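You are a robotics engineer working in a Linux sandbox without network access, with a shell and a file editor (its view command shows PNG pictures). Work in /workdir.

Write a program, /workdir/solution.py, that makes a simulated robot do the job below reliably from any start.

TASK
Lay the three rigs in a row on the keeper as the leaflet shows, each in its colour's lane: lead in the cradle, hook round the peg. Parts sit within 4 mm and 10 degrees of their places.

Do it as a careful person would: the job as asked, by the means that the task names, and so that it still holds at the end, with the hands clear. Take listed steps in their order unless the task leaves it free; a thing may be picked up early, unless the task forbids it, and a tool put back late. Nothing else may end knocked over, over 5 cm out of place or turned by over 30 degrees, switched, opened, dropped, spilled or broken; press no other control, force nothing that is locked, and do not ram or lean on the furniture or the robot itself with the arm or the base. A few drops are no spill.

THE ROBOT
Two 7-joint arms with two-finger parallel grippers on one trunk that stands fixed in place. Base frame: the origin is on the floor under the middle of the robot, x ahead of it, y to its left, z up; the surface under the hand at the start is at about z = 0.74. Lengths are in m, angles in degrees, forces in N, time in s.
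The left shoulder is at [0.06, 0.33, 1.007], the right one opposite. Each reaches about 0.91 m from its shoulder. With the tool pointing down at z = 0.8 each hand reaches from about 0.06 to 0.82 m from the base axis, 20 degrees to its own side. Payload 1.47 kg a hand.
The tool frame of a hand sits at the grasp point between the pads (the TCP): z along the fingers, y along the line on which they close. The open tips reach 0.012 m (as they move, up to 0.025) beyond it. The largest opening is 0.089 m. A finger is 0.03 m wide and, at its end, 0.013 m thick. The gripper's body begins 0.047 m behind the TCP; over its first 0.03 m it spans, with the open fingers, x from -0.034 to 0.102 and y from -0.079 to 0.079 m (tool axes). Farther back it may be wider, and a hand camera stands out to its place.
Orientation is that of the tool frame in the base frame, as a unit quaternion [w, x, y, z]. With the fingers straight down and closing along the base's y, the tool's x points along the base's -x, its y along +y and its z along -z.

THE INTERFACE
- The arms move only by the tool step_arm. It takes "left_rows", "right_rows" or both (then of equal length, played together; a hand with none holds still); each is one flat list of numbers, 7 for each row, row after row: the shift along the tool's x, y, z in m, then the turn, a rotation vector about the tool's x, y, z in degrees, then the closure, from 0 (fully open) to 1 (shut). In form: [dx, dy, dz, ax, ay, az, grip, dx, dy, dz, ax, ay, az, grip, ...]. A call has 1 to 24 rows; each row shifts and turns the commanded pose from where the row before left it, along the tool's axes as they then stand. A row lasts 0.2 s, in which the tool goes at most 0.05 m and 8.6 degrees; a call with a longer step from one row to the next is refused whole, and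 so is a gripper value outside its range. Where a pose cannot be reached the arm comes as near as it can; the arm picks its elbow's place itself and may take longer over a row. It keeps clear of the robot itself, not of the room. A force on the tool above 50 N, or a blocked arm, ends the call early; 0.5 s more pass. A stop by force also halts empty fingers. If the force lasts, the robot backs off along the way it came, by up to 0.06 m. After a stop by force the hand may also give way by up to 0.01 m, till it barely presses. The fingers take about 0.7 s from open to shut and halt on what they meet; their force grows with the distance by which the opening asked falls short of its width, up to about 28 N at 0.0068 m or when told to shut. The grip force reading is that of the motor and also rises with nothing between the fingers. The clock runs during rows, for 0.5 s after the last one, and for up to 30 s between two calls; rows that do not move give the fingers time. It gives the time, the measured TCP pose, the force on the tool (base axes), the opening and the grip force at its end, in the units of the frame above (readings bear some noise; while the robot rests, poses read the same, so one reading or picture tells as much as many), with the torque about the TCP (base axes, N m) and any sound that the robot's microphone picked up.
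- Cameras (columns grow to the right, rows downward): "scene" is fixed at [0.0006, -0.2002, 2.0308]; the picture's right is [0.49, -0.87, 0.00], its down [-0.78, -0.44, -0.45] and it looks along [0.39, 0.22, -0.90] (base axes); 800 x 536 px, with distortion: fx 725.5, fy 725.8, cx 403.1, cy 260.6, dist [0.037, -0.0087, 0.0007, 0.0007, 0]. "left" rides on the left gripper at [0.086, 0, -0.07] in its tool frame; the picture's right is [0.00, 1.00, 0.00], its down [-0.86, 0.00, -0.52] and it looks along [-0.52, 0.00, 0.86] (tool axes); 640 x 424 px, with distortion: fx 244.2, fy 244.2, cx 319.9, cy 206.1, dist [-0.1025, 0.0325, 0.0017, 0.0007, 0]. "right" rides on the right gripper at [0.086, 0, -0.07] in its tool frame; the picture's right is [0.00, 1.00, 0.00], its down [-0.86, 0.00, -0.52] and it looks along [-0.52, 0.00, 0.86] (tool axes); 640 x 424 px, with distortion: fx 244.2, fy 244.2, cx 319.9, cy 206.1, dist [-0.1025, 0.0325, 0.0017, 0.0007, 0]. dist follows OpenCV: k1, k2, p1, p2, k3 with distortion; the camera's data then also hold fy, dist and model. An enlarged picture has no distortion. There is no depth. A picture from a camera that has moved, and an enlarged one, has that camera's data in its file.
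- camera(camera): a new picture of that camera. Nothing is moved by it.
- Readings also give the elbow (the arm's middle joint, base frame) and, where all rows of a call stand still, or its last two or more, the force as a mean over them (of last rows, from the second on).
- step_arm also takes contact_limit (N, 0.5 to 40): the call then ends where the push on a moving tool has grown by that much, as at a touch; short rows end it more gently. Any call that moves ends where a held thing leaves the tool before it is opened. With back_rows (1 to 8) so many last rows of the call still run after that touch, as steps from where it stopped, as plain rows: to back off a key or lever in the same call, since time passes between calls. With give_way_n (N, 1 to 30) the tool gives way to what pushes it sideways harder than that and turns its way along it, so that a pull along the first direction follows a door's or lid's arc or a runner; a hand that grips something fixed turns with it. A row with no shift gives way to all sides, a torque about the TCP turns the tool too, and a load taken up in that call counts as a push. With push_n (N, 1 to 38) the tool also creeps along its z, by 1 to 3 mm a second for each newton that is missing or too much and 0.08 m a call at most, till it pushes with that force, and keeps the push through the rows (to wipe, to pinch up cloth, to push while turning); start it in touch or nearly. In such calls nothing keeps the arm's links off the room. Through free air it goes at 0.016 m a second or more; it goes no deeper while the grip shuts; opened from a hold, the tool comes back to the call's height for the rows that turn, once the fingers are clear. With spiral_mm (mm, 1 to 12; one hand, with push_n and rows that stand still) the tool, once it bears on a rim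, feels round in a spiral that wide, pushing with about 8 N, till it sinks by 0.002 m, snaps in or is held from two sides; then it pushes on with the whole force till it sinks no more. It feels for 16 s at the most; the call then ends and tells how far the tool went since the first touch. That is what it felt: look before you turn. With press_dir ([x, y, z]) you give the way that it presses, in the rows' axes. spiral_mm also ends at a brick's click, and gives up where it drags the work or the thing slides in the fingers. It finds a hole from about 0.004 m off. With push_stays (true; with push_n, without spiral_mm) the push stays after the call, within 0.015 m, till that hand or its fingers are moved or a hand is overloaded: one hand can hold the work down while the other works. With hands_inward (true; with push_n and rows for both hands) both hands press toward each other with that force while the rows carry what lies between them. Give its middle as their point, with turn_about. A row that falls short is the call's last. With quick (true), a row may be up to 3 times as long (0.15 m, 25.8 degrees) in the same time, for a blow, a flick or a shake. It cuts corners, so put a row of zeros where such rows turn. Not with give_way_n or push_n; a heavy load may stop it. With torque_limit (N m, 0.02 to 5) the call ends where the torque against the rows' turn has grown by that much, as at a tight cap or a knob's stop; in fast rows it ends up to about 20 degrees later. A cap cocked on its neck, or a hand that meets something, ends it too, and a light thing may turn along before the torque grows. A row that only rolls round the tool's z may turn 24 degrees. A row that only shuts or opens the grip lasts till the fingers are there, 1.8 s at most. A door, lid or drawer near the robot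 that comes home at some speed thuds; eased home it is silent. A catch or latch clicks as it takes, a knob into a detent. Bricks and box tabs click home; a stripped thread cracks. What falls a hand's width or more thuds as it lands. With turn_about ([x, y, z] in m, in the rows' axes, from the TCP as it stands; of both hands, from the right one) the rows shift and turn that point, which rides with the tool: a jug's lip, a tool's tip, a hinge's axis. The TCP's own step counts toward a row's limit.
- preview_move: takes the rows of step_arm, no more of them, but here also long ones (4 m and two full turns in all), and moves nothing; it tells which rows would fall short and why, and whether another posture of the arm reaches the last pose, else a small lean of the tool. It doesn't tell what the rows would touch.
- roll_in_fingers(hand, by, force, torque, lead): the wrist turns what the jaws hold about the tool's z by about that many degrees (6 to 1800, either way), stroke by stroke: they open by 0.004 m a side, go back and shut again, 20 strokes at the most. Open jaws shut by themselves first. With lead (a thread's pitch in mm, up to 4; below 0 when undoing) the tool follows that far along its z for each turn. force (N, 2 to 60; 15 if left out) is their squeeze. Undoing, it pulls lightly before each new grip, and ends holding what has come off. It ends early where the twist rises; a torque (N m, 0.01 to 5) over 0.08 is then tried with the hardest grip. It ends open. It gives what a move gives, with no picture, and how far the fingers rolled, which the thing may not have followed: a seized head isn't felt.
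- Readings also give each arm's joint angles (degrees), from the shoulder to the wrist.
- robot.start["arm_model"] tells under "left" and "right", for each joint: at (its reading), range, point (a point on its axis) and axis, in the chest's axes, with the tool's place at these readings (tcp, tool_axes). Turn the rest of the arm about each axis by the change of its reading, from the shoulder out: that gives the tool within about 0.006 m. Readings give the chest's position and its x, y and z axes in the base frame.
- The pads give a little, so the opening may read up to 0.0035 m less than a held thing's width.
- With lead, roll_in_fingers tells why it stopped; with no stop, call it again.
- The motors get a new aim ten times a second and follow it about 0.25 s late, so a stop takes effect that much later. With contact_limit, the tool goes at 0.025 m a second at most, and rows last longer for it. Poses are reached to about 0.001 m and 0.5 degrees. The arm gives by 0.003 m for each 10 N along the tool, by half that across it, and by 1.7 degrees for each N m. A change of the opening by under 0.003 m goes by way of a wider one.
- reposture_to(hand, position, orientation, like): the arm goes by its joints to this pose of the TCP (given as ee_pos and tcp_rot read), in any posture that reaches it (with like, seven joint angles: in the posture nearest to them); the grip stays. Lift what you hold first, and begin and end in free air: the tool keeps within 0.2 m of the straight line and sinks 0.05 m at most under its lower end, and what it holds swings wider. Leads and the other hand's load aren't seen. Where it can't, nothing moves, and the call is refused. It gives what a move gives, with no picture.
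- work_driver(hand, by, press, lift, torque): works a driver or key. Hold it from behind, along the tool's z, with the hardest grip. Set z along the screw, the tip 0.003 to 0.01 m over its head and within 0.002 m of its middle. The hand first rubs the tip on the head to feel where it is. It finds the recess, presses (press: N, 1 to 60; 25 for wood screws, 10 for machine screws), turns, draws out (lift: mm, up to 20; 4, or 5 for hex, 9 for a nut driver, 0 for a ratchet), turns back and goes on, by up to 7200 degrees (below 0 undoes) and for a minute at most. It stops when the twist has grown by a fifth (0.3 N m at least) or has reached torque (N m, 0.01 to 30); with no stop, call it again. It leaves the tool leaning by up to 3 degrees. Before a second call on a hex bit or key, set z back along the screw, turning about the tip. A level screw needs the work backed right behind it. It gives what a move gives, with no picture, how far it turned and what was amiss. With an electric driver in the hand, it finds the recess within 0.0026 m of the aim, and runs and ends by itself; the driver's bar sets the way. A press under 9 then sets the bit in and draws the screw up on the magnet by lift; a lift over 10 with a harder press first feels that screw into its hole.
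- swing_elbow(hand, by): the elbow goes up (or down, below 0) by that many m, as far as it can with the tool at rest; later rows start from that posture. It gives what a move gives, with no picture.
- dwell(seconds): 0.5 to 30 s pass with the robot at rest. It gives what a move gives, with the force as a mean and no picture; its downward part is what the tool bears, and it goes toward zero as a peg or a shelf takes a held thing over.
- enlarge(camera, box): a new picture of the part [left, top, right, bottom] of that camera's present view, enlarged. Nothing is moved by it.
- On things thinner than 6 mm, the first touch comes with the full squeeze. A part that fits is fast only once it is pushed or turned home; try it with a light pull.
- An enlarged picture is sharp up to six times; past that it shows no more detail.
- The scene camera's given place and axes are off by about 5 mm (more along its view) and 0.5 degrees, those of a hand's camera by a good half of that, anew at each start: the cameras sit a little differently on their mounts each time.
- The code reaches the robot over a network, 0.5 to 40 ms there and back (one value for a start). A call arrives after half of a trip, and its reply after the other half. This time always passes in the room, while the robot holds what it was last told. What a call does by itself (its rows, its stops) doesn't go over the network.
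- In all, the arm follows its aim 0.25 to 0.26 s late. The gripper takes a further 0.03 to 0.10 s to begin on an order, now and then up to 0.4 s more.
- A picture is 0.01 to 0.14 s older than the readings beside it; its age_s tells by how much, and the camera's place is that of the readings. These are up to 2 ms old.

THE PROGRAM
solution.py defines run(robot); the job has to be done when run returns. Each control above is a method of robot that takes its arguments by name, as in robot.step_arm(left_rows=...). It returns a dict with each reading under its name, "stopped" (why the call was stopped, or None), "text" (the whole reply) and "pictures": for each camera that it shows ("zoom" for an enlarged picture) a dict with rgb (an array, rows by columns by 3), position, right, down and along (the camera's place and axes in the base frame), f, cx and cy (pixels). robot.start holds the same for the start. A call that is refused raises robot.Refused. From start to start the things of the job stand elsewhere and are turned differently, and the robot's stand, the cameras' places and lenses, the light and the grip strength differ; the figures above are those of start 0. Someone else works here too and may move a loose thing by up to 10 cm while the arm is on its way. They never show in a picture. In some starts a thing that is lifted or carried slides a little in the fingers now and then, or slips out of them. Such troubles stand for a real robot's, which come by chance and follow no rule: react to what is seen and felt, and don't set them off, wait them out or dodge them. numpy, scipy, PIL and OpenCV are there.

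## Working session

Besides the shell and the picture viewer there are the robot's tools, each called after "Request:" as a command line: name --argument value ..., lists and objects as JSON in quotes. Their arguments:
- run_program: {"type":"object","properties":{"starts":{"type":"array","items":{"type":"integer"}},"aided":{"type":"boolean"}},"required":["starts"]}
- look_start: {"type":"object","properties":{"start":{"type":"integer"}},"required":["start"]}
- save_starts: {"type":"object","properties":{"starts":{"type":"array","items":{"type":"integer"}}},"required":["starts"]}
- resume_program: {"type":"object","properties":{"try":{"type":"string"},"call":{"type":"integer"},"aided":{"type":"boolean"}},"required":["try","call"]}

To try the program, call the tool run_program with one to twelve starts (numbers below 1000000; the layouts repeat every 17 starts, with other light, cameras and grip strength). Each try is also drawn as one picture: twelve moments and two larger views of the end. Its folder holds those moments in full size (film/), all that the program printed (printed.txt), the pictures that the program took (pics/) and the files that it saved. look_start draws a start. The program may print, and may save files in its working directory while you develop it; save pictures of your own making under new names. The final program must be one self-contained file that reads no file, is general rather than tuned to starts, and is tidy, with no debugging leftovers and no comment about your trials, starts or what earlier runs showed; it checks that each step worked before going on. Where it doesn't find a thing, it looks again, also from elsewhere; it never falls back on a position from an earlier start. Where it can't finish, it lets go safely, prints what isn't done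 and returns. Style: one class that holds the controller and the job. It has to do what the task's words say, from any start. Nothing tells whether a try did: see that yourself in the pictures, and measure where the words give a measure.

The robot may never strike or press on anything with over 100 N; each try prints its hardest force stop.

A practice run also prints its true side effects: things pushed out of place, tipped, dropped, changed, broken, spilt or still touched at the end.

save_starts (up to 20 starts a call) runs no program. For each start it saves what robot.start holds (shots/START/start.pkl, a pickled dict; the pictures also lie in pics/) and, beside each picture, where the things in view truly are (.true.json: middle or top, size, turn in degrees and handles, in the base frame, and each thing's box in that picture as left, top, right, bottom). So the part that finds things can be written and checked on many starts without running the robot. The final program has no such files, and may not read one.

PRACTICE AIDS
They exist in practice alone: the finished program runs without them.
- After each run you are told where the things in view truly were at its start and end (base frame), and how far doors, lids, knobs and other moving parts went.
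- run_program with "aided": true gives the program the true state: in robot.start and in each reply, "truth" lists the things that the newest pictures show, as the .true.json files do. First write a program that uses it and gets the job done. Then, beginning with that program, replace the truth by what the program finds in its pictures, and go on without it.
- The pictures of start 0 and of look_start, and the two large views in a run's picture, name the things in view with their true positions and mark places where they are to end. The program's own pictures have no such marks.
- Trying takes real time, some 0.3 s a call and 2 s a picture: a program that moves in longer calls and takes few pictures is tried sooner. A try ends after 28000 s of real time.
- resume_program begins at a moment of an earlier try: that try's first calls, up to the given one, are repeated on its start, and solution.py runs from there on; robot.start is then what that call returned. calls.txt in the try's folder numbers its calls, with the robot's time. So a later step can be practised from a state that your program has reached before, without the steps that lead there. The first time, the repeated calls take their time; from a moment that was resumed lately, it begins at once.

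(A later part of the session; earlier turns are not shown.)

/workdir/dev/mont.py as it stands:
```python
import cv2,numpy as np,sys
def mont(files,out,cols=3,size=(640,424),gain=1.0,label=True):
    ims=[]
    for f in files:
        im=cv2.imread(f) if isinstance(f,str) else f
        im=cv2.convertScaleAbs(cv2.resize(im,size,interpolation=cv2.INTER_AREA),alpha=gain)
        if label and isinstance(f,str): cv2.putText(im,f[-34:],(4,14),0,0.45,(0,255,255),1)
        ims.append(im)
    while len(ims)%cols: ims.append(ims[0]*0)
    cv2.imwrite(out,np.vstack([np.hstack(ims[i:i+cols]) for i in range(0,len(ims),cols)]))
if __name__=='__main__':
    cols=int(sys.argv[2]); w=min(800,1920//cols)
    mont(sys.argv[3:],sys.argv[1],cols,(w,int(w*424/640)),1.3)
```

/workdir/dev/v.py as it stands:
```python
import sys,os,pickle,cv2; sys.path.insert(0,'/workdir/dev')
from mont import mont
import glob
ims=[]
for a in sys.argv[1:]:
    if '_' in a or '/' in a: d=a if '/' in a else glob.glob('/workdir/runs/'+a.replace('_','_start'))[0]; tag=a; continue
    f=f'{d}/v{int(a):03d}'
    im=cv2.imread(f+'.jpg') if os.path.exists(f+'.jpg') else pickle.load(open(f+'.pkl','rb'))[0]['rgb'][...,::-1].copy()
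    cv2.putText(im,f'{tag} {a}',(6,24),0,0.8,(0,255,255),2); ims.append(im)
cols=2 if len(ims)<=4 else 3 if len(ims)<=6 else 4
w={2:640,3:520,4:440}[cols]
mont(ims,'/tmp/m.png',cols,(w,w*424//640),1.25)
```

Request:
run_program --starts '[4,5,6,7,16,8,9,14]' --aided true

```text
start 4: the program ran to its end; ended at 403 s after 348 calls; force stops 2, the hardest at 62 N; side effects: none; picture: runs/012_start4/film.png
truly, at the start (base frame, m): red beaded hook middle [0.52, 0.117, 0.749], turned -33.0 degrees; red lead weight middle [0.555, -0.035, 0.748], turned 16.0 degrees; yellow beaded hook middle [0.214, 0.14, 0.749], turned 173.0 degrees; yellow lead weight middle [0.349, 0.251, 0.748], turned -8.0 degrees; blue beaded hook middle [0.303, 0.165, 0.754], turned -94.0 degrees; blue lead weight middle [0.354, 0.071, 0.758], turned -131.0 degrees; blue rig braid middle [0.352, 0.1, 0.751]; rig parts board middle [0.37, 0.075, 0.747], turned -90.0 degrees; rig keeper middle [0.36, -0.28, 0.753], turned -90.0 degrees; red rig braid middle [0.505, 0.031, 0.749]; yellow rig braid middle [0.255, 0.203, 0.747]; rig leaflet middle [0.735, -0.094, 0.873], turned -95.0 degrees
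truly, at the end (base frame, m): red beaded hook middle [0.285, -0.337, 0.757], turned -84.0 degrees; red lead weight middle [0.296, -0.397, 0.76], turned -90.0 degrees; yellow beaded hook middle [0.213, 0.143, 0.749], turned 161.0 degrees; yellow lead weight middle [0.349, 0.251, 0.748], turned -8.0 degrees; blue beaded hook middle [0.305, 0.165, 0.754], turned -100.0 degrees; blue lead weight middle [0.357, 0.072, 0.758], turned -130.0 degrees; blue rig braid middle [0.352, 0.102, 0.75]; rig parts board middle [0.373, 0.077, 0.747], turned -89.0 degrees; yellow rig braid middle [0.257, 0.205, 0.747]
EXCEPTION
t 403.2 pics 79

start 5: the program ran to its end; ended at 406 s after 329 calls; force stops 1, the hardest at 60 N; side effects: none; picture: runs/012_start5/film.png
truly, at the start (base frame, m): red beaded hook middle [0.378, 0.147, 0.754], turned 139.0 degrees; red lead weight middle [0.451, 0.034, 0.757], turned 177.0 degrees; yellow beaded hook middle [0.349, 0.243, 0.745], turned 1.0 degrees; yellow lead weight middle [0.526, 0.132, 0.748], turned -119.0 degrees; blue beaded hook middle [0.287, 0.153, 0.754], turned 73.0 degrees; blue lead weight middle [0.354, 0.017, 0.758], turned 129.0 degrees; rig parts board middle [0.339, 0.065, 0.747], turned -89.0 degrees; red rig braid middle [0.409, 0.095, 0.75]; blue rig braid middle [0.334, 0.087, 0.75]; yellow rig braid middle [0.466, 0.207, 0.743]; rig leaflet middle [0.722, -0.117, 0.873], turned -98.0 degrees; rig keeper middle [0.36, -0.33, 0.753], turned -90.0 degrees
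truly, at the end (base frame, m): red beaded hook middle [0.308, -0.214, 0.759], turned -89.0 degrees; red lead weight middle [0.298, -0.447, 0.76], turned -90.0 degrees; yellow beaded hook middle [0.349, 0.243, 0.745], turned 1.0 degrees; yellow lead weight middle [0.526, 0.132, 0.748], turned -119.0 degrees; blue beaded hook middle [0.287, 0.153, 0.754], turned 73.0 degrees; blue lead weight middle [0.354, 0.017, 0.758], turned 129.0 degrees; red rig braid middle [0.314, -0.335, 0.753]; rig keeper middle [0.36, -0.33, 0.753], turned -90.0 degrees
EXCEPTION
t 406.4 pics 50

start 6: the program ran to its end; ended at 402 s after 339 calls; force stops 0; side effects: none; picture: runs/012_start6/film.png
truly, at the start (base frame, m): red beaded hook middle [0.6, 0.012, 0.745], turned 135.0 degrees; red lead weight middle [0.559, 0.136, 0.748], turned 29.0 degrees; yellow beaded hook middle [0.269, 0.207, 0.756], turned -86.0 degrees; yellow lead weight middle [0.285, 0.093, 0.758], turned 11.0 degrees; blue beaded hook middle [0.385, 0.104, 0.754], turned 151.0 degrees; blue lead weight middle [0.306, 0.041, 0.757], turned -64.0 degrees; rig keeper middle [0.36, -0.28, 0.753], turned -90.0 degrees; blue rig braid middle [0.36, 0.078, 0.75]; rig parts board middle [0.357, 0.096, 0.747], turned -93.0 degrees; rig leaflet middle [0.747, -0.111, 0.873], turned -95.0 degrees; yellow rig braid middle [0.273, 0.109, 0.75]; red rig braid middle [0.566, 0.074, 0.741]
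truly, at the end (base frame, m): red beaded hook middle [0.322, -0.22, 0.765], turned -58.0 degrees; red lead weight middle [0.319, -0.258, 0.76], turned -92.0 degrees; yellow beaded hook middle [0.269, 0.207, 0.756], turned -86.0 degrees; yellow lead weight middle [0.285, 0.093, 0.758], turned 11.0 degrees; blue beaded hook middle [0.385, 0.104, 0.754], turned 151.0 degrees; blue lead weight middle [0.306, 0.041, 0.757], turned -64.0 degrees; red rig braid middle [0.343, -0.242, 0.756]; rig keeper middle [0.36, -0.28, 0.753], turned -90.0 degrees
EXCEPTION
t 401.9 pics 86

start 7: the program ran to its end; ended at 401 s after 330 calls; force stops 1, the hardest at 50 N; side effects: none; picture: runs/012_start7/film.png
truly, at the start (base frame, m): red beaded hook middle [0.541, 0.171, 0.754], turned -140.0 degrees; red lead weight middle [0.596, 0.085, 0.757], turned -20.0 degrees; yellow beaded hook middle [0.342, 0.203, 0.745], turned 134.0 degrees; yellow lead weight middle [0.439, 0.095, 0.757], turned -145.0 degrees; blue beaded hook middle [0.464, 0.178, 0.754], turned -36.0 degrees; blue lead weight middle [0.46, 0.04, 0.757], turned -151.0 degrees; rig keeper middle [0.51, -0.28, 0.753], turned -90.0 degrees; yellow rig braid middle [0.385, 0.159, 0.745]; blue rig braid middle [0.51, 0.097, 0.75]; rig parts board middle [0.539, 0.097, 0.747], turned -91.0 degrees; red rig braid middle [0.558, 0.11, 0.75]
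truly, at the end (base frame, m): red beaded hook middle [0.476, -0.192, 0.757], turned -98.0 degrees; red lead weight middle [0.442, -0.392, 0.76], turned -92.0 degrees; yellow beaded hook middle [0.342, 0.203, 0.745], turned 134.0 degrees; yellow lead weight middle [0.439, 0.095, 0.757], turned -145.0 degrees; blue beaded hook middle [0.464, 0.178, 0.754], turned -36.0 degrees; blue lead weight middle [0.46, 0.04, 0.757], turned -151.0 degrees; blue rig braid middle [0.51, 0.097, 0.75]; yellow rig braid middle [0.385, 0.159, 0.745]; rig parts board middle [0.539, 0.097, 0.747], turned -91.0 degrees
EXCEPTION
t 401.2 pics 63

start 16: the program ran to its end; ended at 401 s after 292 calls; force stops 1, the hardest at 56 N; side effects: pressed on wallx- with the arm or base; picture: runs/012_start16/film.png
truly, at the start (base frame, m): red beaded hook middle [0.381, 0.148, 0.754], turned 153.0 degrees; red lead weight middle [0.448, 0.037, 0.757], turned -93.0 degrees; yellow beaded hook middle [0.398, 0.21, 0.75], turned 120.0 degrees; yellow lead weight middle [0.503, 0.062, 0.753], turned -27.0 degrees; blue beaded hook middle [0.261, 0.09, 0.754], turned 121.0 degrees; blue lead weight middle [0.31, -0.012, 0.757], turned 156.0 degrees; yellow rig braid middle [0.428, 0.154, 0.748]; red rig braid middle [0.396, 0.094, 0.75]; rig keeper middle [0.36, -0.33, 0.753], turned -90.0 degrees; rig parts board middle [0.351, 0.023, 0.747], turned -91.0 degrees; blue rig braid middle [0.314, 0.066, 0.75]; rig leaflet middle [0.731, -0.232, 0.873], turned -99.0 degrees
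truly, at the end (base frame, m): red beaded hook middle [0.241, -0.243, 0.745], turned -129.0 degrees; red lead weight middle [0.301, -0.453, 0.76], turned -89.0 degrees; yellow beaded hook middle [0.398, 0.21, 0.75], turned 120.0 degrees; yellow lead weight middle [0.503, 0.062, 0.753], turned -27.0 degrees; blue beaded hook middle [0.261, 0.09, 0.754], turned 120.0 degrees; blue lead weight middle [0.31, -0.012, 0.757], turned 156.0 degrees; red rig braid middle [0.257, -0.363, 0.745]; rig keeper middle [0.361, -0.335, 0.753], turned -89.0 degrees
EXCEPTION
t 401.4 pics 49

start 8: the program ran to its end; ended at 402 s after 345 calls; force stops 0; side effects: none; picture: runs/012_start8/film.png
truly, at the start (base frame, m): red beaded hook middle [0.467, 0.138, 0.754], turned 157.0 degrees; red lead weight middle [0.547, 0.087, 0.757], turned -61.0 degrees; yellow beaded hook middle [0.632, 0.215, 0.745], turned 125.0 degrees; yellow lead weight middle [0.479, 0.2, 0.757], turned -168.0 degrees; blue beaded hook middle [0.385, 0.203, 0.754], turned 77.0 degrees; blue lead weight middle [0.449, 0.069, 0.757], turned 4.0 degrees; yellow rig braid middle [0.565, 0.216, 0.748]; blue rig braid middle [0.423, 0.15, 0.75]; red rig braid middle [0.501, 0.112, 0.75]; rig parts board middle [0.47, 0.101, 0.747], turned -83.0 degrees; rig keeper middle [0.46, -0.28, 0.753], turned -90.0 degrees
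truly, at the end (base frame, m): red beaded hook middle [0.411, -0.349, 0.757], turned -166.0 degrees; red lead weight middle [0.398, -0.398, 0.76], turned -92.0 degrees; yellow beaded hook middle [0.632, 0.215, 0.745], turned 125.0 degrees; yellow lead weight middle [0.479, 0.2, 0.757], turned -168.0 degrees; blue beaded hook middle [0.385, 0.202, 0.754], turned 76.0 degrees; blue lead weight middle [0.449, 0.069, 0.757], turned 4.0 degrees; rig parts board middle [0.47, 0.101, 0.747], turned -83.0 degrees; rig leaflet middle [0.842, -0.146, 0.873], turned -96.0 degrees; blue rig braid middle [0.424, 0.15, 0.75]; rig keeper middle [0.46, -0.28, 0.753], turned -90.0 degrees
EXCEPTION
t 402.0 pics 83

start 9: the program ran to its end; ended at 408 s after 343 calls; force stops 0; side effects: none; picture: runs/012_start9/film.png
truly, at the start (base frame, m): red beaded hook middle [0.527, 0.146, 0.754], turned 140.0 degrees; red lead weight middle [0.601, 0.033, 0.757], turned 166.0 degrees; yellow beaded hook middle [0.413, 0.154, 0.745], turned -108.0 degrees; yellow lead weight middle [0.395, 0.012, 0.748], turned 139.0 degrees; blue beaded hook middle [0.57, 0.263, 0.745], turned -77.0 degrees; blue lead weight middle [0.607, 0.132, 0.757], turned 180.0 degrees; yellow rig braid middle [0.423, 0.062, 0.745]; rig parts board middle [0.579, 0.045, 0.747], turned -94.0 degrees; red rig braid middle [0.558, 0.092, 0.75]; rig keeper middle [0.51, -0.33, 0.753], turned -90.0 degrees; blue rig braid middle [0.574, 0.149, 0.75]
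truly, at the end (base frame, m): red beaded hook middle [0.456, -0.215, 0.759], turned -90.0 degrees; red lead weight middle [0.447, -0.447, 0.76], turned -90.0 degrees; yellow beaded hook middle [0.413, 0.154, 0.745], turned -108.0 degrees; yellow lead weight middle [0.395, 0.012, 0.748], turned 139.0 degrees; blue beaded hook middle [0.572, 0.257, 0.745], turned -107.0 degrees; blue lead weight middle [0.607, 0.132, 0.757], turned 180.0 degrees; red rig braid middle [0.464, -0.332, 0.753]; rig keeper middle [0.509, -0.33, 0.753], turned -90.0 degrees
EXCEPTION
t 407.8 pics 50

start 14: the program ran to its end; ended at 402 s after 306 calls; force stops 0; side effects: none; picture: runs/012_start14/film.png
truly, at the start (base frame, m): red beaded hook middle [0.77, -0.038, 0.745], turned -97.0 degrees; red lead weight middle [0.706, -0.073, 0.757], turned 99.0 degrees; yellow beaded hook middle [0.546, 0.086, 0.754], turned 20.0 degrees; yellow lead weight middle [0.462, -0.081, 0.757], turned -85.0 degrees; blue beaded hook middle [0.502, 0.235, 0.745], turned -58.0 degrees; blue lead weight middle [0.399, 0.141, 0.748], turned -107.0 degrees; blue rig braid middle [0.459, 0.175, 0.744]; rig keeper middle [0.56, -0.33, 0.753], turned -90.0 degrees; yellow rig braid middle [0.511, 0.026, 0.753]; rig parts board middle [0.576, 0.021, 0.747], turned -89.0 degrees; red rig braid middle [0.707, -0.055, 0.748]
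truly, at the end (base frame, m): red beaded hook middle [0.505, -0.213, 0.759], turned -88.0 degrees; red lead weight middle [0.497, -0.447, 0.761], turned -90.0 degrees; yellow beaded hook middle [0.543, 0.087, 0.754], turned -18.0 degrees; yellow lead weight middle [0.462, -0.081, 0.757], turned -85.0 degrees; blue beaded hook middle [0.502, 0.235, 0.745], turned -58.0 degrees; blue lead weight middle [0.399, 0.141, 0.748], turned -107.0 degrees; red rig braid middle [0.507, -0.329, 0.754]; rig keeper middle [0.559, -0.329, 0.753], turned -90.0 degrees
EXCEPTION
t 402.1 pics 52
```

```bash
cd /workdir; cat > dev/lg.sh <<'E'
#!/bin/sh
# usage: lg.sh run start from to
awk -v a=${3:-0} -v b=${4:-99999} '$1+0>=a && $1+0<=b' /workdir/runs/$1_start$2/log.txt | grep -v -E '^ *[0-9.]+ +(feel|examine|in_hand|put_down|survey|check|calibrate) |-> (True|None)$' | sed -E 's/ +/ /g; s/0\.([0-9]{4})/.\1/g; s/the force on the tool/touch/; s/follow right/fol/' | cut -c1-${W:-150}
E
chmod +x dev/lg.sh; dev/lg.sh 012 5 30 260
```

```text
 35.1 -> {'hook': '[.3739 .1614 .7563 315.4 9.5 -24.3]', 'lead': '[.4479 .0335 .7569 358.0 -8.3 -8.5]'}
 35.1 fetch red hook 0
 42.4 fit [9, 10] red hook [.3738 .1613 .7564 318.5 -0.2 15.0] m0.17 w1.00 TRUE [.3747 .1618 0.754 ] -41 t13
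 42.4 -> [.3738 .1613 .7564 318.5 -0.2 15.0]
 42.4 pick right hook [.3738 .1613 .7564 318.5 -0.2 15.0] False 0.004 0 0
 48.7 -> [.0009 .0000 .0043 180.0 -0.3 15.0] 0
 48.7 carry right red hook [.0009 .0000 .0043 180.0 -0.3 15.0] . . [.3220 -.2960 .7590 117.9 0.0 14.0]
 70.3 fol None [.3122 -.3875 1.0479 -62.3 0.2 0.1] off [ 0.2 0.1 -1.9] F [0.9, 0.8, -1.1] w .0137 J3 -13.3 el -.3657
 72.2 fol None [.3120 -.3869 1.0002 -62.3 -0.1 -0.1] off [0. 0.6 0.4] F [-0.3, 0.4, -0.6] w .0137 J3 -13.7 el -.3661
 75.3 fol None [.3112 -.2676 .9727 -62.3 0.2 -0.1] off [-1. -0.1 -1.1] F [0.2, 0.0, -1.3] w .0137 J3 0.0 el -.3717
 79.8 fol None [.3117 -.2775 .7938 -62.1 0.2 0.1] off [-0.5 0.1 -1. ] F [-0.7, 0.7, 0.0] w .0137 J3 -3.1 el -.3524
 82.4 fol touch [.3220 -.2947 .7683 -62.4 -0.4 0.8] off [ 0.4 0.5 25.7] F [0.2, -0.4, 0.2] w .0137 J3 -4.9 el -.3431
 86.7 fol None [.3210 -.2940 .8156 -62.3 -0.4 0.8] off [0.3 0.5 1.1] F [-0.8, -0.3, 0.6] w .0211 J3 -4.1 el -0.352
 86.7 -> [.3218 -.2953 .7738 117.6 0.2 14.2]
 86.7 seat red lead 0
 88.1 fol None [.3196 -.2953 .8841 -62.4 -0.3 1.0] off [-1.4 -1.3 0.1] F [0.6, 0.0, -0.3] w .0885 J3 -3.2 el -.3653
 109.4 -> False
 123.4 -> {'hook': '[.3218 -.2953 .7738 117.6 0.2 14.2]', 'lead': '[.3197 -.3228 .7600 87.9 -6.3 5.3]'}
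 123.4 seat red lead 1
 129.6 fit [19, 20] red lead [.3199 -.3234 .7603 269.8 0.4 -1.8] m0.15 w1.00 TRUE [ 0.32 -0.32 0.76] 90 t120
 129.6 -> [.3199 -.3234 .7603 89.8 -0.4 1.8]
 129.6 pick right lead [.3199 -.3234 .7603 89.8 -0.4 1.8] True 0.003 0 1
 131.2 fol None [.3194 -.3292 .7778 89.4 0.0 0.2] off [-0.4 0.3 0.5] F [0.6, -1.6, -0.6] w .0257 J3 52.6 el -0.212
 133.5 fol None [.3194 -.3291 .7576 89.8 -0.2 -0.3] off [-0.4 0.3 0.3] F [0.2, 0.5, -0.1] w .0257 J3 52.1 el -.2382
 135.6 -> [.0058 .0000 .0028 0.0 -0.2 2.2] 0
 141.7 fit [21] red lead [.2980 -.4493 .7815 90.1 -4.1 4.5] m0.30 w1.00 TRUE [ 0.298 -0.447 0.78 ] 90 t120
 141.7 -> [.0069 .0002 .0039 0.1 -4.0 4.3]
 145.3 fol touch [.2974 -.4595 .7669 89.7 0.1 -0.1] off [-0.4 -1.1 3.9] F [-0.6, -0.3, 0.2] w .0185 J3 35.6 el -.2594
 155.8 fit [22, 23] red lead [.2971 -.4507 .7605 269.8 -1.7 -0.7] m0.13 w1.00 TRUE [ 0.297 -0.447 0.76 ] 90 t120
 155.8 seat red hook 0
 163.8 fit [24, 25] red hook [.3295 -.2825 .7580 114.4 -2.1 20.2] m0.15 w0.89 TRUE [ .3295 -.2807 0.757 ] 113 t14
 163.8 -> [.3295 -.2825 .7580 114.4 -2.1 20.2]
 163.8 pick right hook [.3295 -.2825 .7580 114.4 -2.1 20.2] True 0.002 7 0
 170.1 -> [.0005 .0000 .0018 0.0 -1.0 12.9] 0
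 176.2 fit [26] red hook [.2985 -.2272 .7800 91.7 5.5 -0.7] m0.71 w1.00 TRUE [ .2979 -.2252 0.779 ] 90 t7
 176.2 -> [.0003 -.0004 .0029 1.5 -1.6 7.0]
 187.8 fit [27, 28] red hook [.2973 -.2278 .7589 88.7 -0.6 -17.8] m0.23 w0.73 TRUE [ .2976 -0.226 0.759 ] 89 t0
 187.8 -> False
 187.8 -> False
 187.8 seat red hook 1
 193.2 fit [29, 30] red hook [.2973 -.2279 .7584 88.5 1.7 -23.0] m0.18 w0.77 TRUE [ .2976 -0.226 0.759 ] 89 t0
 193.2 -> [.2973 -.2279 .7584 88.5 1.7 -23.0]
 193.2 pick right hook [.2973 -.2279 .7584 88.5 1.7 -23.0] True 0.002 7 1
 197.9 fol touch [.2983 -.2340 .7576 88.3 0.7 6.8] off [ 1.4 -0.1 0.9] F [1.2, 0.6, -0.4] w .0218 J3 32.9 el -.2964
 202.7 fol the held thing left th [.2979 -.2342 .7643 88.5 0.6 6.6] off [ -5.7 -0.4 -38.1] F [-0.1, 0.0, 0.8] w .0206 J3 32.0 el -.2964
 202.7 -> None 0
 202.7 -> False
 202.7 seat red hook 2
 208.8 fit [31, 32] red hook [.2973 -.2283 .7578 87.9 2.1 -26.1] m0.22 w0.82 TRUE [ .2974 -.2259 0.759 ] 88 t0
 208.8 -> [.2973 -.2283 .7578 87.9 2.1 -26.1]
 208.8 pick right hook [.2973 -.2283 .7578 87.9 2.1 -26.1] True 0.002 7 2
 213.3 fol touch [.2981 -.2233 .7606 88.2 1.2 7.1] off [0.9 0. 5. ] F [-0.9, -0.6, 0.1] w .0215 J3 33.8 el -0.298
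 216.0 -> -.020630860768687666
 222.6 fol None [.3020 -.2235 .8033 88.3 1.2 7.1] off [-3.2 -1.2 -6.3] F [0.0, -0.2, -1.1] w 0.021 J3 30.4 el -.2982
 222.6 -> None 0
 222.6 -> False
 222.6 seat red hook 3
 227.3 fit [33, 34] red hook [.2978 -.2278 .7586 89.9 2.5 -25.6] m0.13 w0.86 TRUE [ .2978 -.2262 0.759 ] 90 t0
 227.3 -> [.2978 -.2278 .7586 89.9 2.5 -25.6]
 227.3 pick right hook [.2978 -.2278 .7586 89.9 2.5 -25.6] True 0.002 7 3
 231.9 fol touch [.2976 -.2289 .7604 89.7 1.2 6.9] off [-0. -1.1 3.8] F [0.0, 0.7, 0.0] w .0276 J3 32.5 el -.2971
 234.5 -> -.021817456725399444
 241.3 fol None [.3016 -.2284 .8040 89.6 1.4 7.0] off [-2.7 -1.3 -5.7] F [0.5, -0.1, 0.0] w .0209 J3 29.3 el -.2963
 241.3 -> None 0
 241.3 -> False
 241.3 fetch red lead 4
 253.7 fit [35, 36] red lead [.2969 -.4504 .7597 90.1 -1.7 -3.0] m0.22 w1.00 TRUE [ 0.297 -0.447 0.76 ] 90 t120
 253.7 -> [.2969 -.4504 .7597 90.1 -1.7 -3.0]
 253.7 pick right lead [.2969 -.4504 .7597 90.1 -1.7 -3.0] False 0.004 0 4
```

```bash
cd /workdir; dev/lg.sh 012 5 253 410 | grep -v "fol None" | head -40; echo; echo =====16; dev/lg.sh 012 16 30 410 | grep -v -E "^ [0-9.]+ (pick|fetch|-> \[)" | head -70
```

```text
 253.7 fit [35, 36] red lead [.2969 -.4504 .7597 90.1 -1.7 -3.0] m0.22 w1.00 TRUE [ 0.297 -0.447 0.76 ] 90 t120
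 253.7 -> [.2969 -.4504 .7597 90.1 -1.7 -3.0]
 253.7 pick right lead [.2969 -.4504 .7597 90.1 -1.7 -3.0] False 0.004 0 4
 261.9 fol touch [.2978 -.4562 .7621 90.2 -0.9 0.1] off [0.8 0.1 6.6] F [0.4, 1.0, 1.7] w .0261 J3 33.4 el -.2725
 264.4 -> .005750871818541713
 271.5 -> None 0
 271.5 -> False
 271.5 fetch red lead 5
 278.8 fit [37, 38] red lead [.2969 -.4506 .7609 89.1 3.4 -1.9] m0.12 w1.00 TRUE [ 0.297 -0.447 0.76 ] 90 t120
 278.8 -> [.2969 -.4506 .7609 89.1 3.4 -1.9]
 278.8 pick right lead [.2969 -.4506 .7609 89.1 3.4 -1.9] False 0.004 0 5
 282.7 travel right touch [.3006 -.4655 .8160 -56.0 -4.1 -8.4] off [ 3.9 9.6 -2.5] F [-2.7, -1.6, 0.8] w .0887 J3 8.7 el -0.28
 285.6 fol touch [.3007 -.4400 .7775 -92.7 0.8 1.5] off [ 3.7 5.8 20.9] F [-0.2, -0.6, 0.0] w .0257 J3 7.8 el -.2932
 288.6 -> None 0
 288.6 -> False
 288.6 fetch red lead 6
 295.9 fit [39, 40] red lead [.2969 -.4505 .7601 89.9 -0.9 -1.8] m0.23 w1.00 TRUE [ 0.297 -0.447 0.76 ] 90 t120
 295.9 -> [.2969 -.4505 .7601 89.9 -0.9 -1.8]
 295.9 pick right lead [.2969 -.4505 .7601 89.9 -0.9 -1.8] False 0.004 0 6
 298.7 fol touch [.2982 -.4487 .7791 -90.0 -3.6 0.4] off [ 1.2 1.8 23. ] F [0.2, 0.7, 0.4] w .0316 J3 37.3 el -.2352
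 301.8 -> None 0
 301.8 -> False
 301.8 fetch red hook 7
 309.7 fit [41, 42] red hook [.2973 -.2271 .7590 89.8 -1.4 0.4] m0.18 w0.95 TRUE [ .2978 -.2262 0.759 ] 90 t0
 309.7 -> [.2973 -.2271 .7590 89.8 -1.4 0.4]
 309.7 pick right hook [.2973 -.2271 .7590 89.8 -1.4 0.4] False 0.004 0 7
 314.4 fol touch [.2969 -.2319 .7561 -90.1 0.7 0.1] off [-0.3 1.2 1.2] F [1.4, 0.5, 0.2] w .0227 J3 39.7 el -.2871
 316.3 fol the held thing left th [.2972 -.2316 .7582 -90.1 0.6 0.2] off [0.2 0.3 1.5] F [0.1, 0.6, -0.1] w .0313 J3 39.5 el -.2841
 322.5 -> None 0
 322.5 -> False
 322.5 fetch red hook 8
 327.3 fit [43, 44] red hook [.2973 -.2270 .7592 90.2 -1.0 0.0] m0.17 w0.95 TRUE [ .2978 -.2262 0.759 ] 90 t0
 327.3 -> [.2973 -.2270 .7592 90.2 -1.0 0.0]
 327.3 pick right hook [.2973 -.2270 .7592 90.2 -1.0 0.0] False 0.004 0 8
 336.2 fol touch [.2974 -.2222 .7589 90.3 -0.4 0.1] off [ 0.1 -0.2 3.6] F [0.9, 0.1, 0.5] w 0.022 J3 40.3 el -.2882
 338.7 -> .019309912690610102
 341.3 -> [-.0056 .0000 -.0017 0.0 -0.3 0.1] 1.0
 341.3 nudge right hook [-.0056 .0000 -.0017 0.0 -0.3 0.1] 1.0
 343.0 fol touch [.2980 -.2216 .7612 90.2 -0.7 0.1] off [-21.9 -0.2 -2.8] F [0.5, -0.1, 0.8] w .0115 J3 39.4 el -.2857
 344.0 fol touch [.2981 -.2218 .7612 90.2 -0.7 0.1] off [ 0.1 -0.2 8. ] F [1.1, -0.9, 0.1] w .0115 J3 39.4 el -.2857

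=====16
 33.4 -> {'hook': '[.3715 .1624 .7584 329.9 -23.5 37.9]', 'lead': '[.4470 .0369 .7564 88.9 -3.4 -7.8]'}
 40.7 fit [9, 10] red hook [.3734 .1621 .7561 334.3 0.1 10.7] m0.22 w1.00 TRUE [.3742 .1616 0.754 ] -27 t11
 45.3 fol touch [.3738 .1627 .7545 154.3 0.0 0.0] off [0.4 0.6 2.4] F [-0.5, -0.3, 0.1] w .0276 J3 3.4 el -.1573
 48.2 carry right red hook [-.0000 .0000 .0001 180.0 0.2 10.6] . . [.3218 -.2943 .7587 118.5 0.0 14.0]
 63.7 fol the held thing left th [.4367 .0543 1.0539 -61.3 0.0 0.3] off [123.4 -0.1 0.1] F [0.4, 0.9, -0.7] w 0.0 J3 28.4 el -.2629
 63.7 abandon right hook
 66.8 -> False
 66.8 -> False
 74.8 -> {'hook': '[.4061 .1192 .7559 273.3 -3.5 163.7]', 'lead': '[.4406 .0905 .7558 96.5 0.4 -10.2]'}
 82.0 fit [13, 14] red hook [.4074 .1183 .7560 269.6 0.2 167.1] m0.18 w0.82 TRUE [.4083 .1174 0.754 ] -91 t166
 92.8 carry right red hook [.0060 .0000 .0033 0.0 -0.1 167.2] . . [.3218 -.2943 .7587 118.5 0.0 166.0]
 113.4 fol None [.3147 -.3924 1.0502 118.2 -0.3 0.0] off [-1.4 -0.4 -0.5] F [-0.1, 0.1, -0.9] w .0134 J3 -15.3 el -.3734
 115.3 fol None [.3157 -.3918 1.0003 118.6 0.2 0.1] off [-0.5 0.2 -0.1] F [-0.3, -0.2, -1.2] w .0134 J3 -16.4 el -.3748
 118.5 fol None [.3162 -.2714 .9752 118.6 -0.1 -0.5] off [1.2 0.6 0.8] F [-0.5, -0.5, 1.2] w .0134 J3 -2.6 el -.3774
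 121.0 fol None [.3895 -.2971 .8480 118.6 0.3 0.2] off [-0.8 -0.8 -0.4] F [0.1, 0.0, 0.4] w .0134 J3 -9.0 el -.3482
 122.9 fol None [.3151 -.2819 .7948 118.7 -0.1 0.2] off [-0. 0.1 -0.6] F [-0.2, 0.3, -0.2] w .0134 J3 -6.5 el -.3582
 124.2 fol None [.3251 -.3001 .7737 118.7 -0.1 -1.1] off [ 0.4 -0.6 0.4] F [-0.3, -0.1, -0.4] w .0134 J3 -9.8 el -0.356
 125.8 fol touch [.3245 -.2992 .7659 118.8 -0.0 -1.2] off [-0.2 0.3 22.6] F [-0.1, -0.3, 0.2] w .0134 J3 -9.9 el -.3502
 127.0 fol None [.3244 -.2992 .7668 118.8 -0.0 -1.2] off [-0.1 0. -0.1] F [-0.9, -0.2, -0.4] w .0134 J3 -9.9 el -.3503
 130.1 fol None [.3237 -.3003 .8128 118.8 -0.0 -1.2] off [ 0.1 -0.6 1. ] F [0.3, -0.9, -0.2] w .0205 J3 -9.1 el -.3631
 130.1 seat red lead 0
 138.0 fit [15, 16] red lead [.3232 -.3379 .7583 272.4 0.4 -3.9] m0.14 w1.00 TRUE [ 0.324 -0.336 0.76 ] 92 t0
 149.7 fit [17] red lead [.2993 -.4500 .7808 91.6 -1.5 2.1] m0.28 w1.00 TRUE [ 0.299 -0.448 0.782] 91 t1
 153.8 fol touch [.2997 -.4504 .7638 89.4 0.2 0.2] off [ 0.7 -0.4 1.1] F [0.6, -0.2, 0.8] w .0183 J3 28.7 el -.2746
 164.1 fit [18, 19] red lead [.2984 -.4494 .7606 270.3 -0.3 1.6] m0.22 w1.00 TRUE [ 0.298 -0.448 0.76 ] 90 t0
 164.1 seat red hook 0
 176.7 -> False
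 190.5 -> {'lead': '[.2984 -.4494 .7606 90.3 0.3 -1.6]', 'hook': '[.2582 -.2631 .7458 120.8 13.5 178.2]'}
 190.5 seat red hook 1
 194.1 fol the arm was blocked (f [.3224 -.2699 1.0956 89.2 -14.9 0.2] off [ 90.1 37.7 289.9] F [-0.2, -0.3, -0.3] w .0888 J3 -16.0 el -.4128
 199.1 roll_over right [.2590 -.2633 .7473 118.5 -5.6 160.8]
 206.4 fol None [.2536 -.2683 .7670 28.6 0.0 0.0] off [-0.1 -0.1 16.9] F [0.7, -0.1, 0.2] w .0002 J3 18.3 el -.3293
 207.9 -> False
 207.9 seat red hook 2
 217.2 fit [30, 31] red hook [.2589 -.2628 .7471 119.1 -2.8 161.2] m0.31 w1.00 TRUE [ .2587 -.2633 0.745 ] 119 t166
 217.2 roll_over right [.2589 -.2628 .7471 119.1 -2.8 161.2]
 223.1 fol the arm was blocked (f [.2875 -.2800 .8050 29.0 0.3 -0.4] off [ 33.8 -12.1 37. ] F [-0.4, 0.0, -0.1] w .0889 J3 -21.4 el -.4187
 226.4 fol None [.2714 -.2733 .7769 29.0 0.3 -0.4] off [ 0.8 0.6 -0.6] F [1.1, 0.1, -0.2] w 0.0 J3 -20.7 el -.4116
 229.5 fol the arm was blocked (f [.2695 -.2806 .7751 28.6 1.3 -1.1] off [ 15.8 -12.7 25.1] F [0.3, 0.9, 0.0] w 0.0 J3 -23.0 el -.4138
 232.2 fol the arm was blocked (f [.2668 -.2834 .7999 28.9 2.0 -1.8] off [ -2.7 -2.8 -20.2] F [0.9, -0.4, 0.0] w 0.0 J3 -17.2 el -.4182
 232.2 -> False
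 232.2 seat red hook 3
 234.3 fol the arm was blocked (f [.2664 -.2856 .8291 28.8 2.4 -2.3] off [ -0.4 -2.2 -54.9] F [0.2, -0.1, -0.2] w .0887 J3 -11.8 el -.4151
 242.5 fit [32, 33] red hook [.2592 -.2631 .7460 118.8 -1.1 165.4] m0.29 w0.86 TRUE [ .2587 -.2633 0.745 ] 119 t166
 242.5 roll_over right [.2592 -.2631 .7460 118.8 -1.1 165.4]
 249.7 fol None [.2540 -.2682 .7669 28.5 -0.1 -0.0] off [ 0.1 0.1 17.9] F [0.7, -1.1, -0.4] w .0001 J3 18.3 el -.3302
 251.2 -> False
 260.0 fit [34, 35] red lead [.2982 -.4495 .7596 89.8 3.2 -1.8] m0.12 w1.00 TRUE [ 0.298 -0.448 0.76 ] 90 t0
 263.9 travel right touch [.3045 -.4630 .8191 -56.0 -2.1 -6.2] off [ 5.7 10.6 -2. ] F [0.2, 0.1, 0.9] w .0887 J3 24.1 el -.2514
 265.8 fol None [.3037 -.4528 .7813 -89.6 -5.5 0.1] off [5.5 2.2 5.4] F [6.5, 17.1, 8.2] w .0256 J3 31.2 el -.2492
 266.4 fol touch [.3040 -.4531 .7815 -89.6 -5.7 0.1] off [ 5.8 2.5 25.6] F [0.6, -0.7, -0.4] w .0256 J3 31.5 el -.2507
 269.3 -> None 0
 269.3 -> False
 279.1 fit [36, 37] red lead [.2990 -.4490 .7598 270.0 -2.1 -2.8] m0.36 w1.00 TRUE [ 0.298 -0.448 0.76 ] 90 t0
 281.8 fol touch [.2995 -.4442 .7744 -90.2 -1.4 -0.1] off [ 0.4 -0.1 18.8] F [0.0, 1.0, 0.3] w .0257 J3 37.0 el -.2449
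 284.7 -> None 0
 284.7 -> False
 294.6 fit [38, 39] red lead [.2989 -.4488 .7593 270.3 -0.5 -1.6] m0.38 w1.00 TRUE [ 0.298 -0.448 0.76 ] 90 t0
 307.6 -> None 0
 307.6 -> False
 315.5 fit [40, 41] red hook [.2402 -.2576 .7466 51.3 0.4 166.6] m0.29 w1.00 TRUE [ .2403 -.2581 0.745 ] 51 t166
 323.9 fol the arm was blocked (f [.2485 -.2663 .7742 -129.1 -0.3 0.1] off [12. -4.1 11.5] F [-0.2, 0.6, 0.4] w .0223 J3 -19.4 el -.4254
 326.8 fol the arm was blocked (f [.2459 -.2680 .7789 -128.9 -1.3 0.4] off [ -2.8 -2.1 -40.4] F [-0.2, 0.5, 0.5] w .0213 J3 -17.9 el -.4291
 326.8 -> None 0
 326.8 -> False
 328.5 fol the arm was blocked (f [.2459 -.2702 .7785 -128.9 -1.5 0.4] off [ 0.1 -2.3 -105.5] F [-0.6, -0.7, -0.1] w .0884 J3 -13.3 el -0.415
 331.8 fol None [.2202 -.2093 .8068 -128.7 0.1 -0.2] off [-0.5 0.6 0.2] F [0.2, -0.1, 0.5] w .0884 J3 26.9 el -.3717
 335.1 fit [42, 43] red hook [.2412 -.2569 .7464 51.5 -0.1 167.5] m0.20 w1.00 TRUE [ .2403 -.2581 0.745 ] 51 t166
 337.0 fol None [.2468 -.2487 .7738 -128.6 -0.1 -0.2] off [ 2.5 4.3 11.4] F [0.6, 0.4, 0.6] w .0224 J3 23.4 el -0.333
 339.7 fol the arm was blocked (f [.2474 -.2536 .7637 -129.7 -0.5 0.3] off [ 3.1 -0.7 21.3] F [-1.1, -0.4, 0.1] w .0224 J3 -23.0 el -0.428
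```

```bash
cd /workdir; python3 dev/v.py 012_5 11 12 13 14 21 22 23 26 27 28 29 30
```

```text
(no output)
```

View /tmp/m.png

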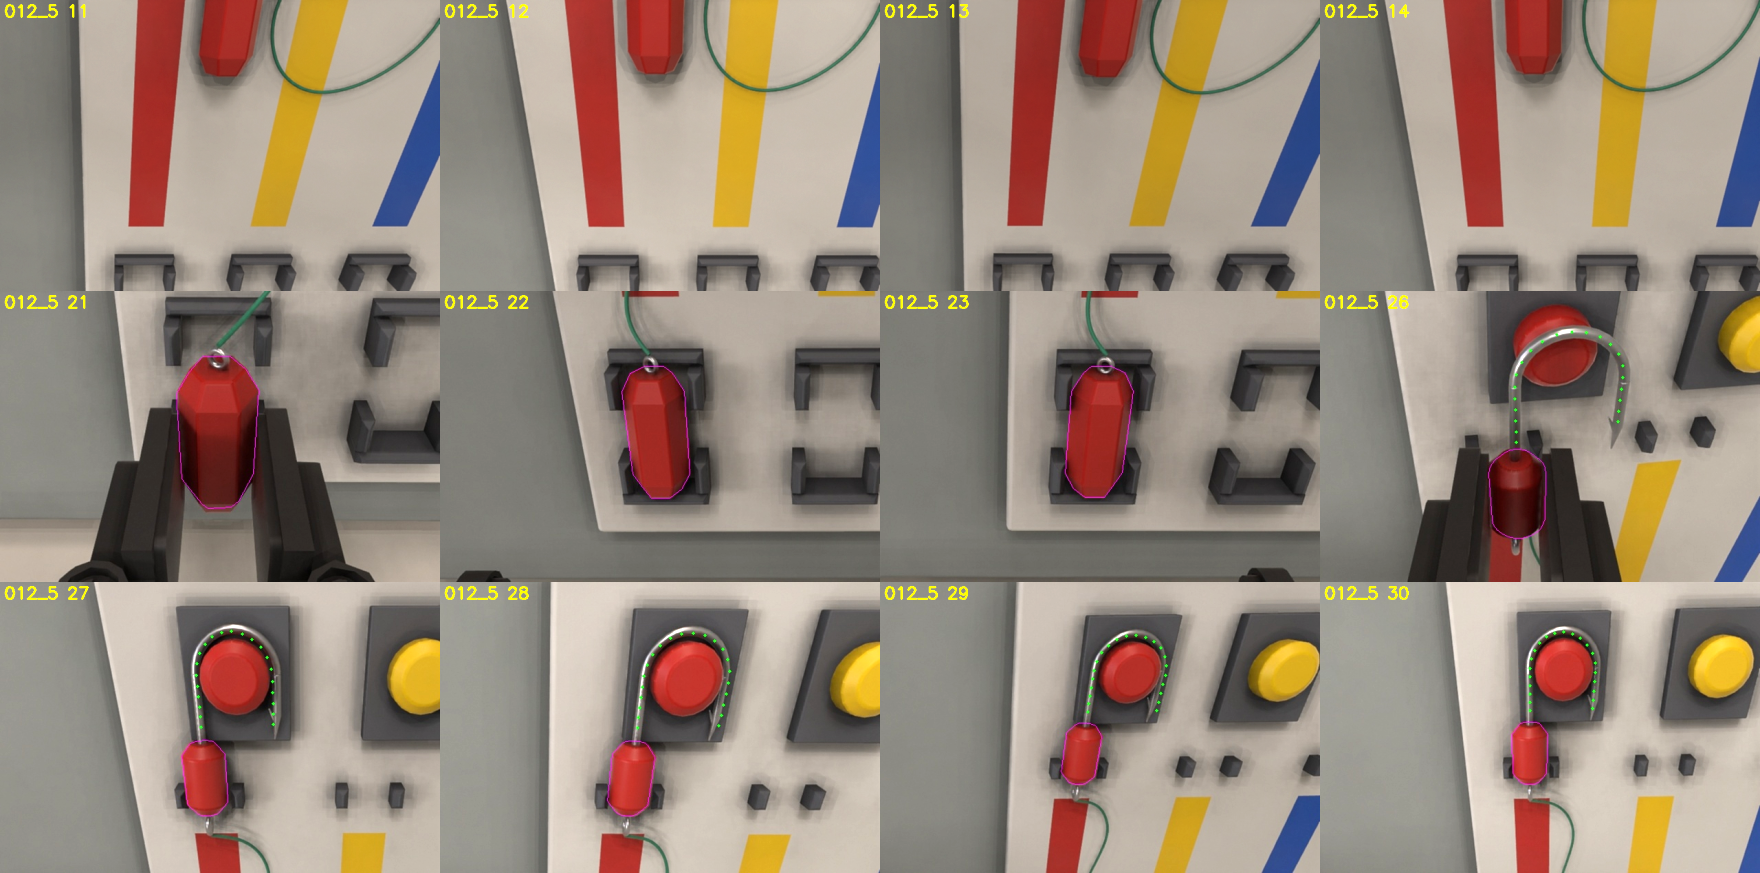

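```bash
cd /workdir; for s in 4 8; do echo ==== $s; W=135 dev/lg.sh 012 $s 30 300 | grep -v -E "^ [0-9.]+ (pick|-> \[|-> False|-> -?\.|fol None)" | head -38; done
```

```text
==== 4
 32.8 -> {'hook': '[.5266 .1005 .7468 140.4 -1.7 -40.3]', 'lead': '[.5569 -.0351 .7523 -165.9 4.1 8.7]'}
 32.8 fetch red hook 0
 40.6 fit [9, 10] red hook [.5266 .1026 .7484 146.6 -9.0 6.6] m0.18 w0.99 TRUE [.5253 .1027 0.749 ] 147 t9
 45.0 fol touch [.5273 .1031 .7483 146.7 -4.6 0.3] off [0.9 0.3 3.9] F [0.1, -0.2, 1.4] w .0275 J3 4.5 el -.1708
 50.1 nudge right hook [.0000 .0000 .0000 0.0 -4.3 6.9] 1.0
 53.6 fol touch [.5392 .1220 .7484 146.8 -4.6 -0.2] off [0.4 0.4 4.3] F [0.0, 0.3, 0.6] w .0128 J3 4.8 el -.1634
 56.7 fetch red hook 1
 61.4 fit [11, 12] red hook [.5395 .1226 .7479 146.6 -7.1 2.5] m0.20 w0.96 TRUE [.5382 .1227 0.748 ] 147 t6
 67.7 carry right red hook [.0051 .0000 .0050 0.0 -3.5 2.4] . . [.3233 -.2451 .7587 117.4 0.0 14.0]
 98.2 fol touch [.3253 -.2504 .7663 117.1 3.4 11.4] off [ 0.4 -0.1 20.5] F [0.6, 0.2, -0.9] w .0141 J3 14.7 el -.3191
 102.7 seat red lead 0
 131.6 -> {'hook': '[.3237 -.2453 .7723 116.5 0.1 14.2]', 'lead': '[.3358 -.2736 .7608 -83.5 17.9 22.1]'}
 131.6 seat red lead 1
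 140.7 fit [21, 22] red lead [.3350 -.2740 .7573 279.4 -3.1 -5.6] m0.34 w1.00 TRUE [ 0.334 -0.272 0.76 ] 101 t120
 156.9 fit [23] red lead [.2987 -.4037 .7794 90.3 -4.8 4.9] m0.40 w1.00 TRUE [ 0.298 -0.398 0.783] 89 t120
 161.1 fol touch [.2972 -.4046 .7640 88.4 0.0 0.0] off [-0.1 0.1 1.3] F [-0.5, -0.8, 0.4] w .0184 J3 21.1 el -.2751
 168.7 fit [24, 25] red lead [.2991 -.4001 .7605 90.5 0.5 0.1] m0.26 w1.00 TRUE [ 0.298 -0.397 0.76 ] 91 t120
 168.7 seat red hook 0
 203.3 -> {'lead': '[.2991 -.4001 .7605 90.5 0.5 0.1]'}
 203.3 fetch red lead 1
 212.4 fit [38, 39] red lead [.2994 -.4003 .7603 90.1 2.8 -0.8] m0.20 w1.00 TRUE [ 0.298 -0.397 0.76 ] 91 t120
 216.1 fol touch [.2991 -.4065 .7629 89.8 1.5 -0.0] off [-0.4 -0.1 6.3] F [-0.7, -0.6, 0.1] w .0257 J3 38.5 el -.2441
 225.3 -> None 0
 249.6 -> {'lead': '[.2994 -.4003 .7603 90.1 2.8 -0.8]'}
 249.6 fetch red lead 2
 258.5 fit [48, 49] red lead [.2995 -.4006 .7606 269.0 -2.6 -0.5] m0.33 w1.00 TRUE [ 0.298 -0.398 0.76 ] 90 t120
 262.3 travel right touch [.3098 -.4133 .8205 -54.3 -3.4 -8.2] off [ 9.3 11.6 0.6] F [1.5, 0.0, 0.3] w .0888 J3 39.1 el -.2087
 265.3 fol touch [.3019 -.3928 .7768 -93.1 -0.5 1.7] off [ 2.3 2.9 20.5] F [-0.2, 0.1, 0.3] w .0257 J3 41.9 el -.2199
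 268.3 -> None 0
 294.7 -> {'lead': '[.2995 -.4006 .7606 89.0 2.6 0.5]'}
 294.7 fetch red lead 3
==== 8
 32.8 -> {'hook': '[.4602 .1501 .7562 336.9 -19.1 6.4]', 'lead': '[.5493 .0821 .7555 117.1 -2.7 -6.7]'}
 32.8 fetch red hook 0
 40.4 fit [9, 10] red hook [.4597 .1507 .7554 337.3 -1.2 13.4] m0.15 w0.77 TRUE [.4593 0.151 0.754 ] -23 t13
 46.9 carry right red hook [.0007 .0000 .0042 180.0 -0.5 13.3] . . [.4230 -.2456 .7587 117.5 0.0 14.0]
 80.9 fol touch [.4226 -.2452 .7680 -62.3 -0.6 -0.7] off [-0. -0.2 25.6] F [-0.8, 0.8, 1.0] w .0137 J3 -2.2 el -.3189
 85.2 seat red lead 0
 113.5 -> {'hook': '[.4226 -.2459 .7737 117.7 0.0 13.9]', 'lead': '[.4201 -.2756 .7570 88.2 -4.8 6.6]'}
 113.5 seat red lead 1
 122.5 fit [19, 20] red lead [.4208 -.2747 .7598 87.7 -1.0 1.9] m0.18 w1.00 TRUE [ 0.42 -0.271 0.76 ] 88 t0
 134.2 fit [21] red lead [.3990 -.4002 .7813 89.6 -3.1 2.0] m0.26 w1.00 TRUE [ 0.398 -0.397 0.781] 90 t0
 137.9 fol touch [.3964 -.4089 .7642 89.7 -0.2 0.0] off [-0.3 0.1 1.5] F [-1.0, 1.3, -1.4] w .0182 J3 -8.4 el -.3418
 145.6 fit [22, 23] red lead [.3989 -.4010 .7598 88.1 1.0 2.2] m0.19 w1.00 TRUE [ 0.398 -0.398 0.76 ] 88 t0
 145.6 seat red hook 0
 190.5 -> {'lead': '[.3989 -.4010 .7598 88.1 1.0 2.2]'}
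 190.5 fetch red lead 1
 201.3 fit [36, 37] red lead [.3976 -.4009 .7589 268.2 1.4 0.5] m0.36 w1.00 TRUE [ 0.398 -0.398 0.76 ] 88 t0
 204.1 fol touch [.3999 -.4016 .7816 -89.9 -4.9 1.4] off [ 2.5 5.3 26.8] F [0.3, 1.0, 0.6] w .0256 J3 2.1 el -.3318
 207.0 -> None 0
 232.5 -> {'lead': '[.3976 -.4009 .7589 88.2 -1.4 -0.5]'}
 232.5 fetch red lead 2
 243.4 fit [46, 47] red lead [.3978 -.4008 .7589 268.1 1.4 1.0] m0.37 w1.00 TRUE [ 0.398 -0.398 0.76 ] 88 t0
 246.0 fol touch [.3996 -.3951 .7755 -91.4 -2.1 0.7] off [ 1.6 0.6 20.5] F [0.4, 0.9, 1.1] w .0264 J3 1.3 el -.3373
 249.5 -> None 0
 273.3 -> {'lead': '[.3978 -.4008 .7589 88.1 -1.4 -1.0]'}
 273.3 fetch red lead 3
 284.1 fit [56, 57] red lead [.3977 -.4010 .7596 88.0 -0.1 -0.1] m0.38 w1.00 TRUE [ 0.398 -0.398 0.76 ] 88 t0
 286.9 fol touch [.3994 -.3986 .7776 -91.4 -3.8 0.8] off [ 1.7 2.5 21.9] F [0.3, 1.1, 0.1] w .0318 J3 2.2 el -.3309
 290.3 -> None 0
```

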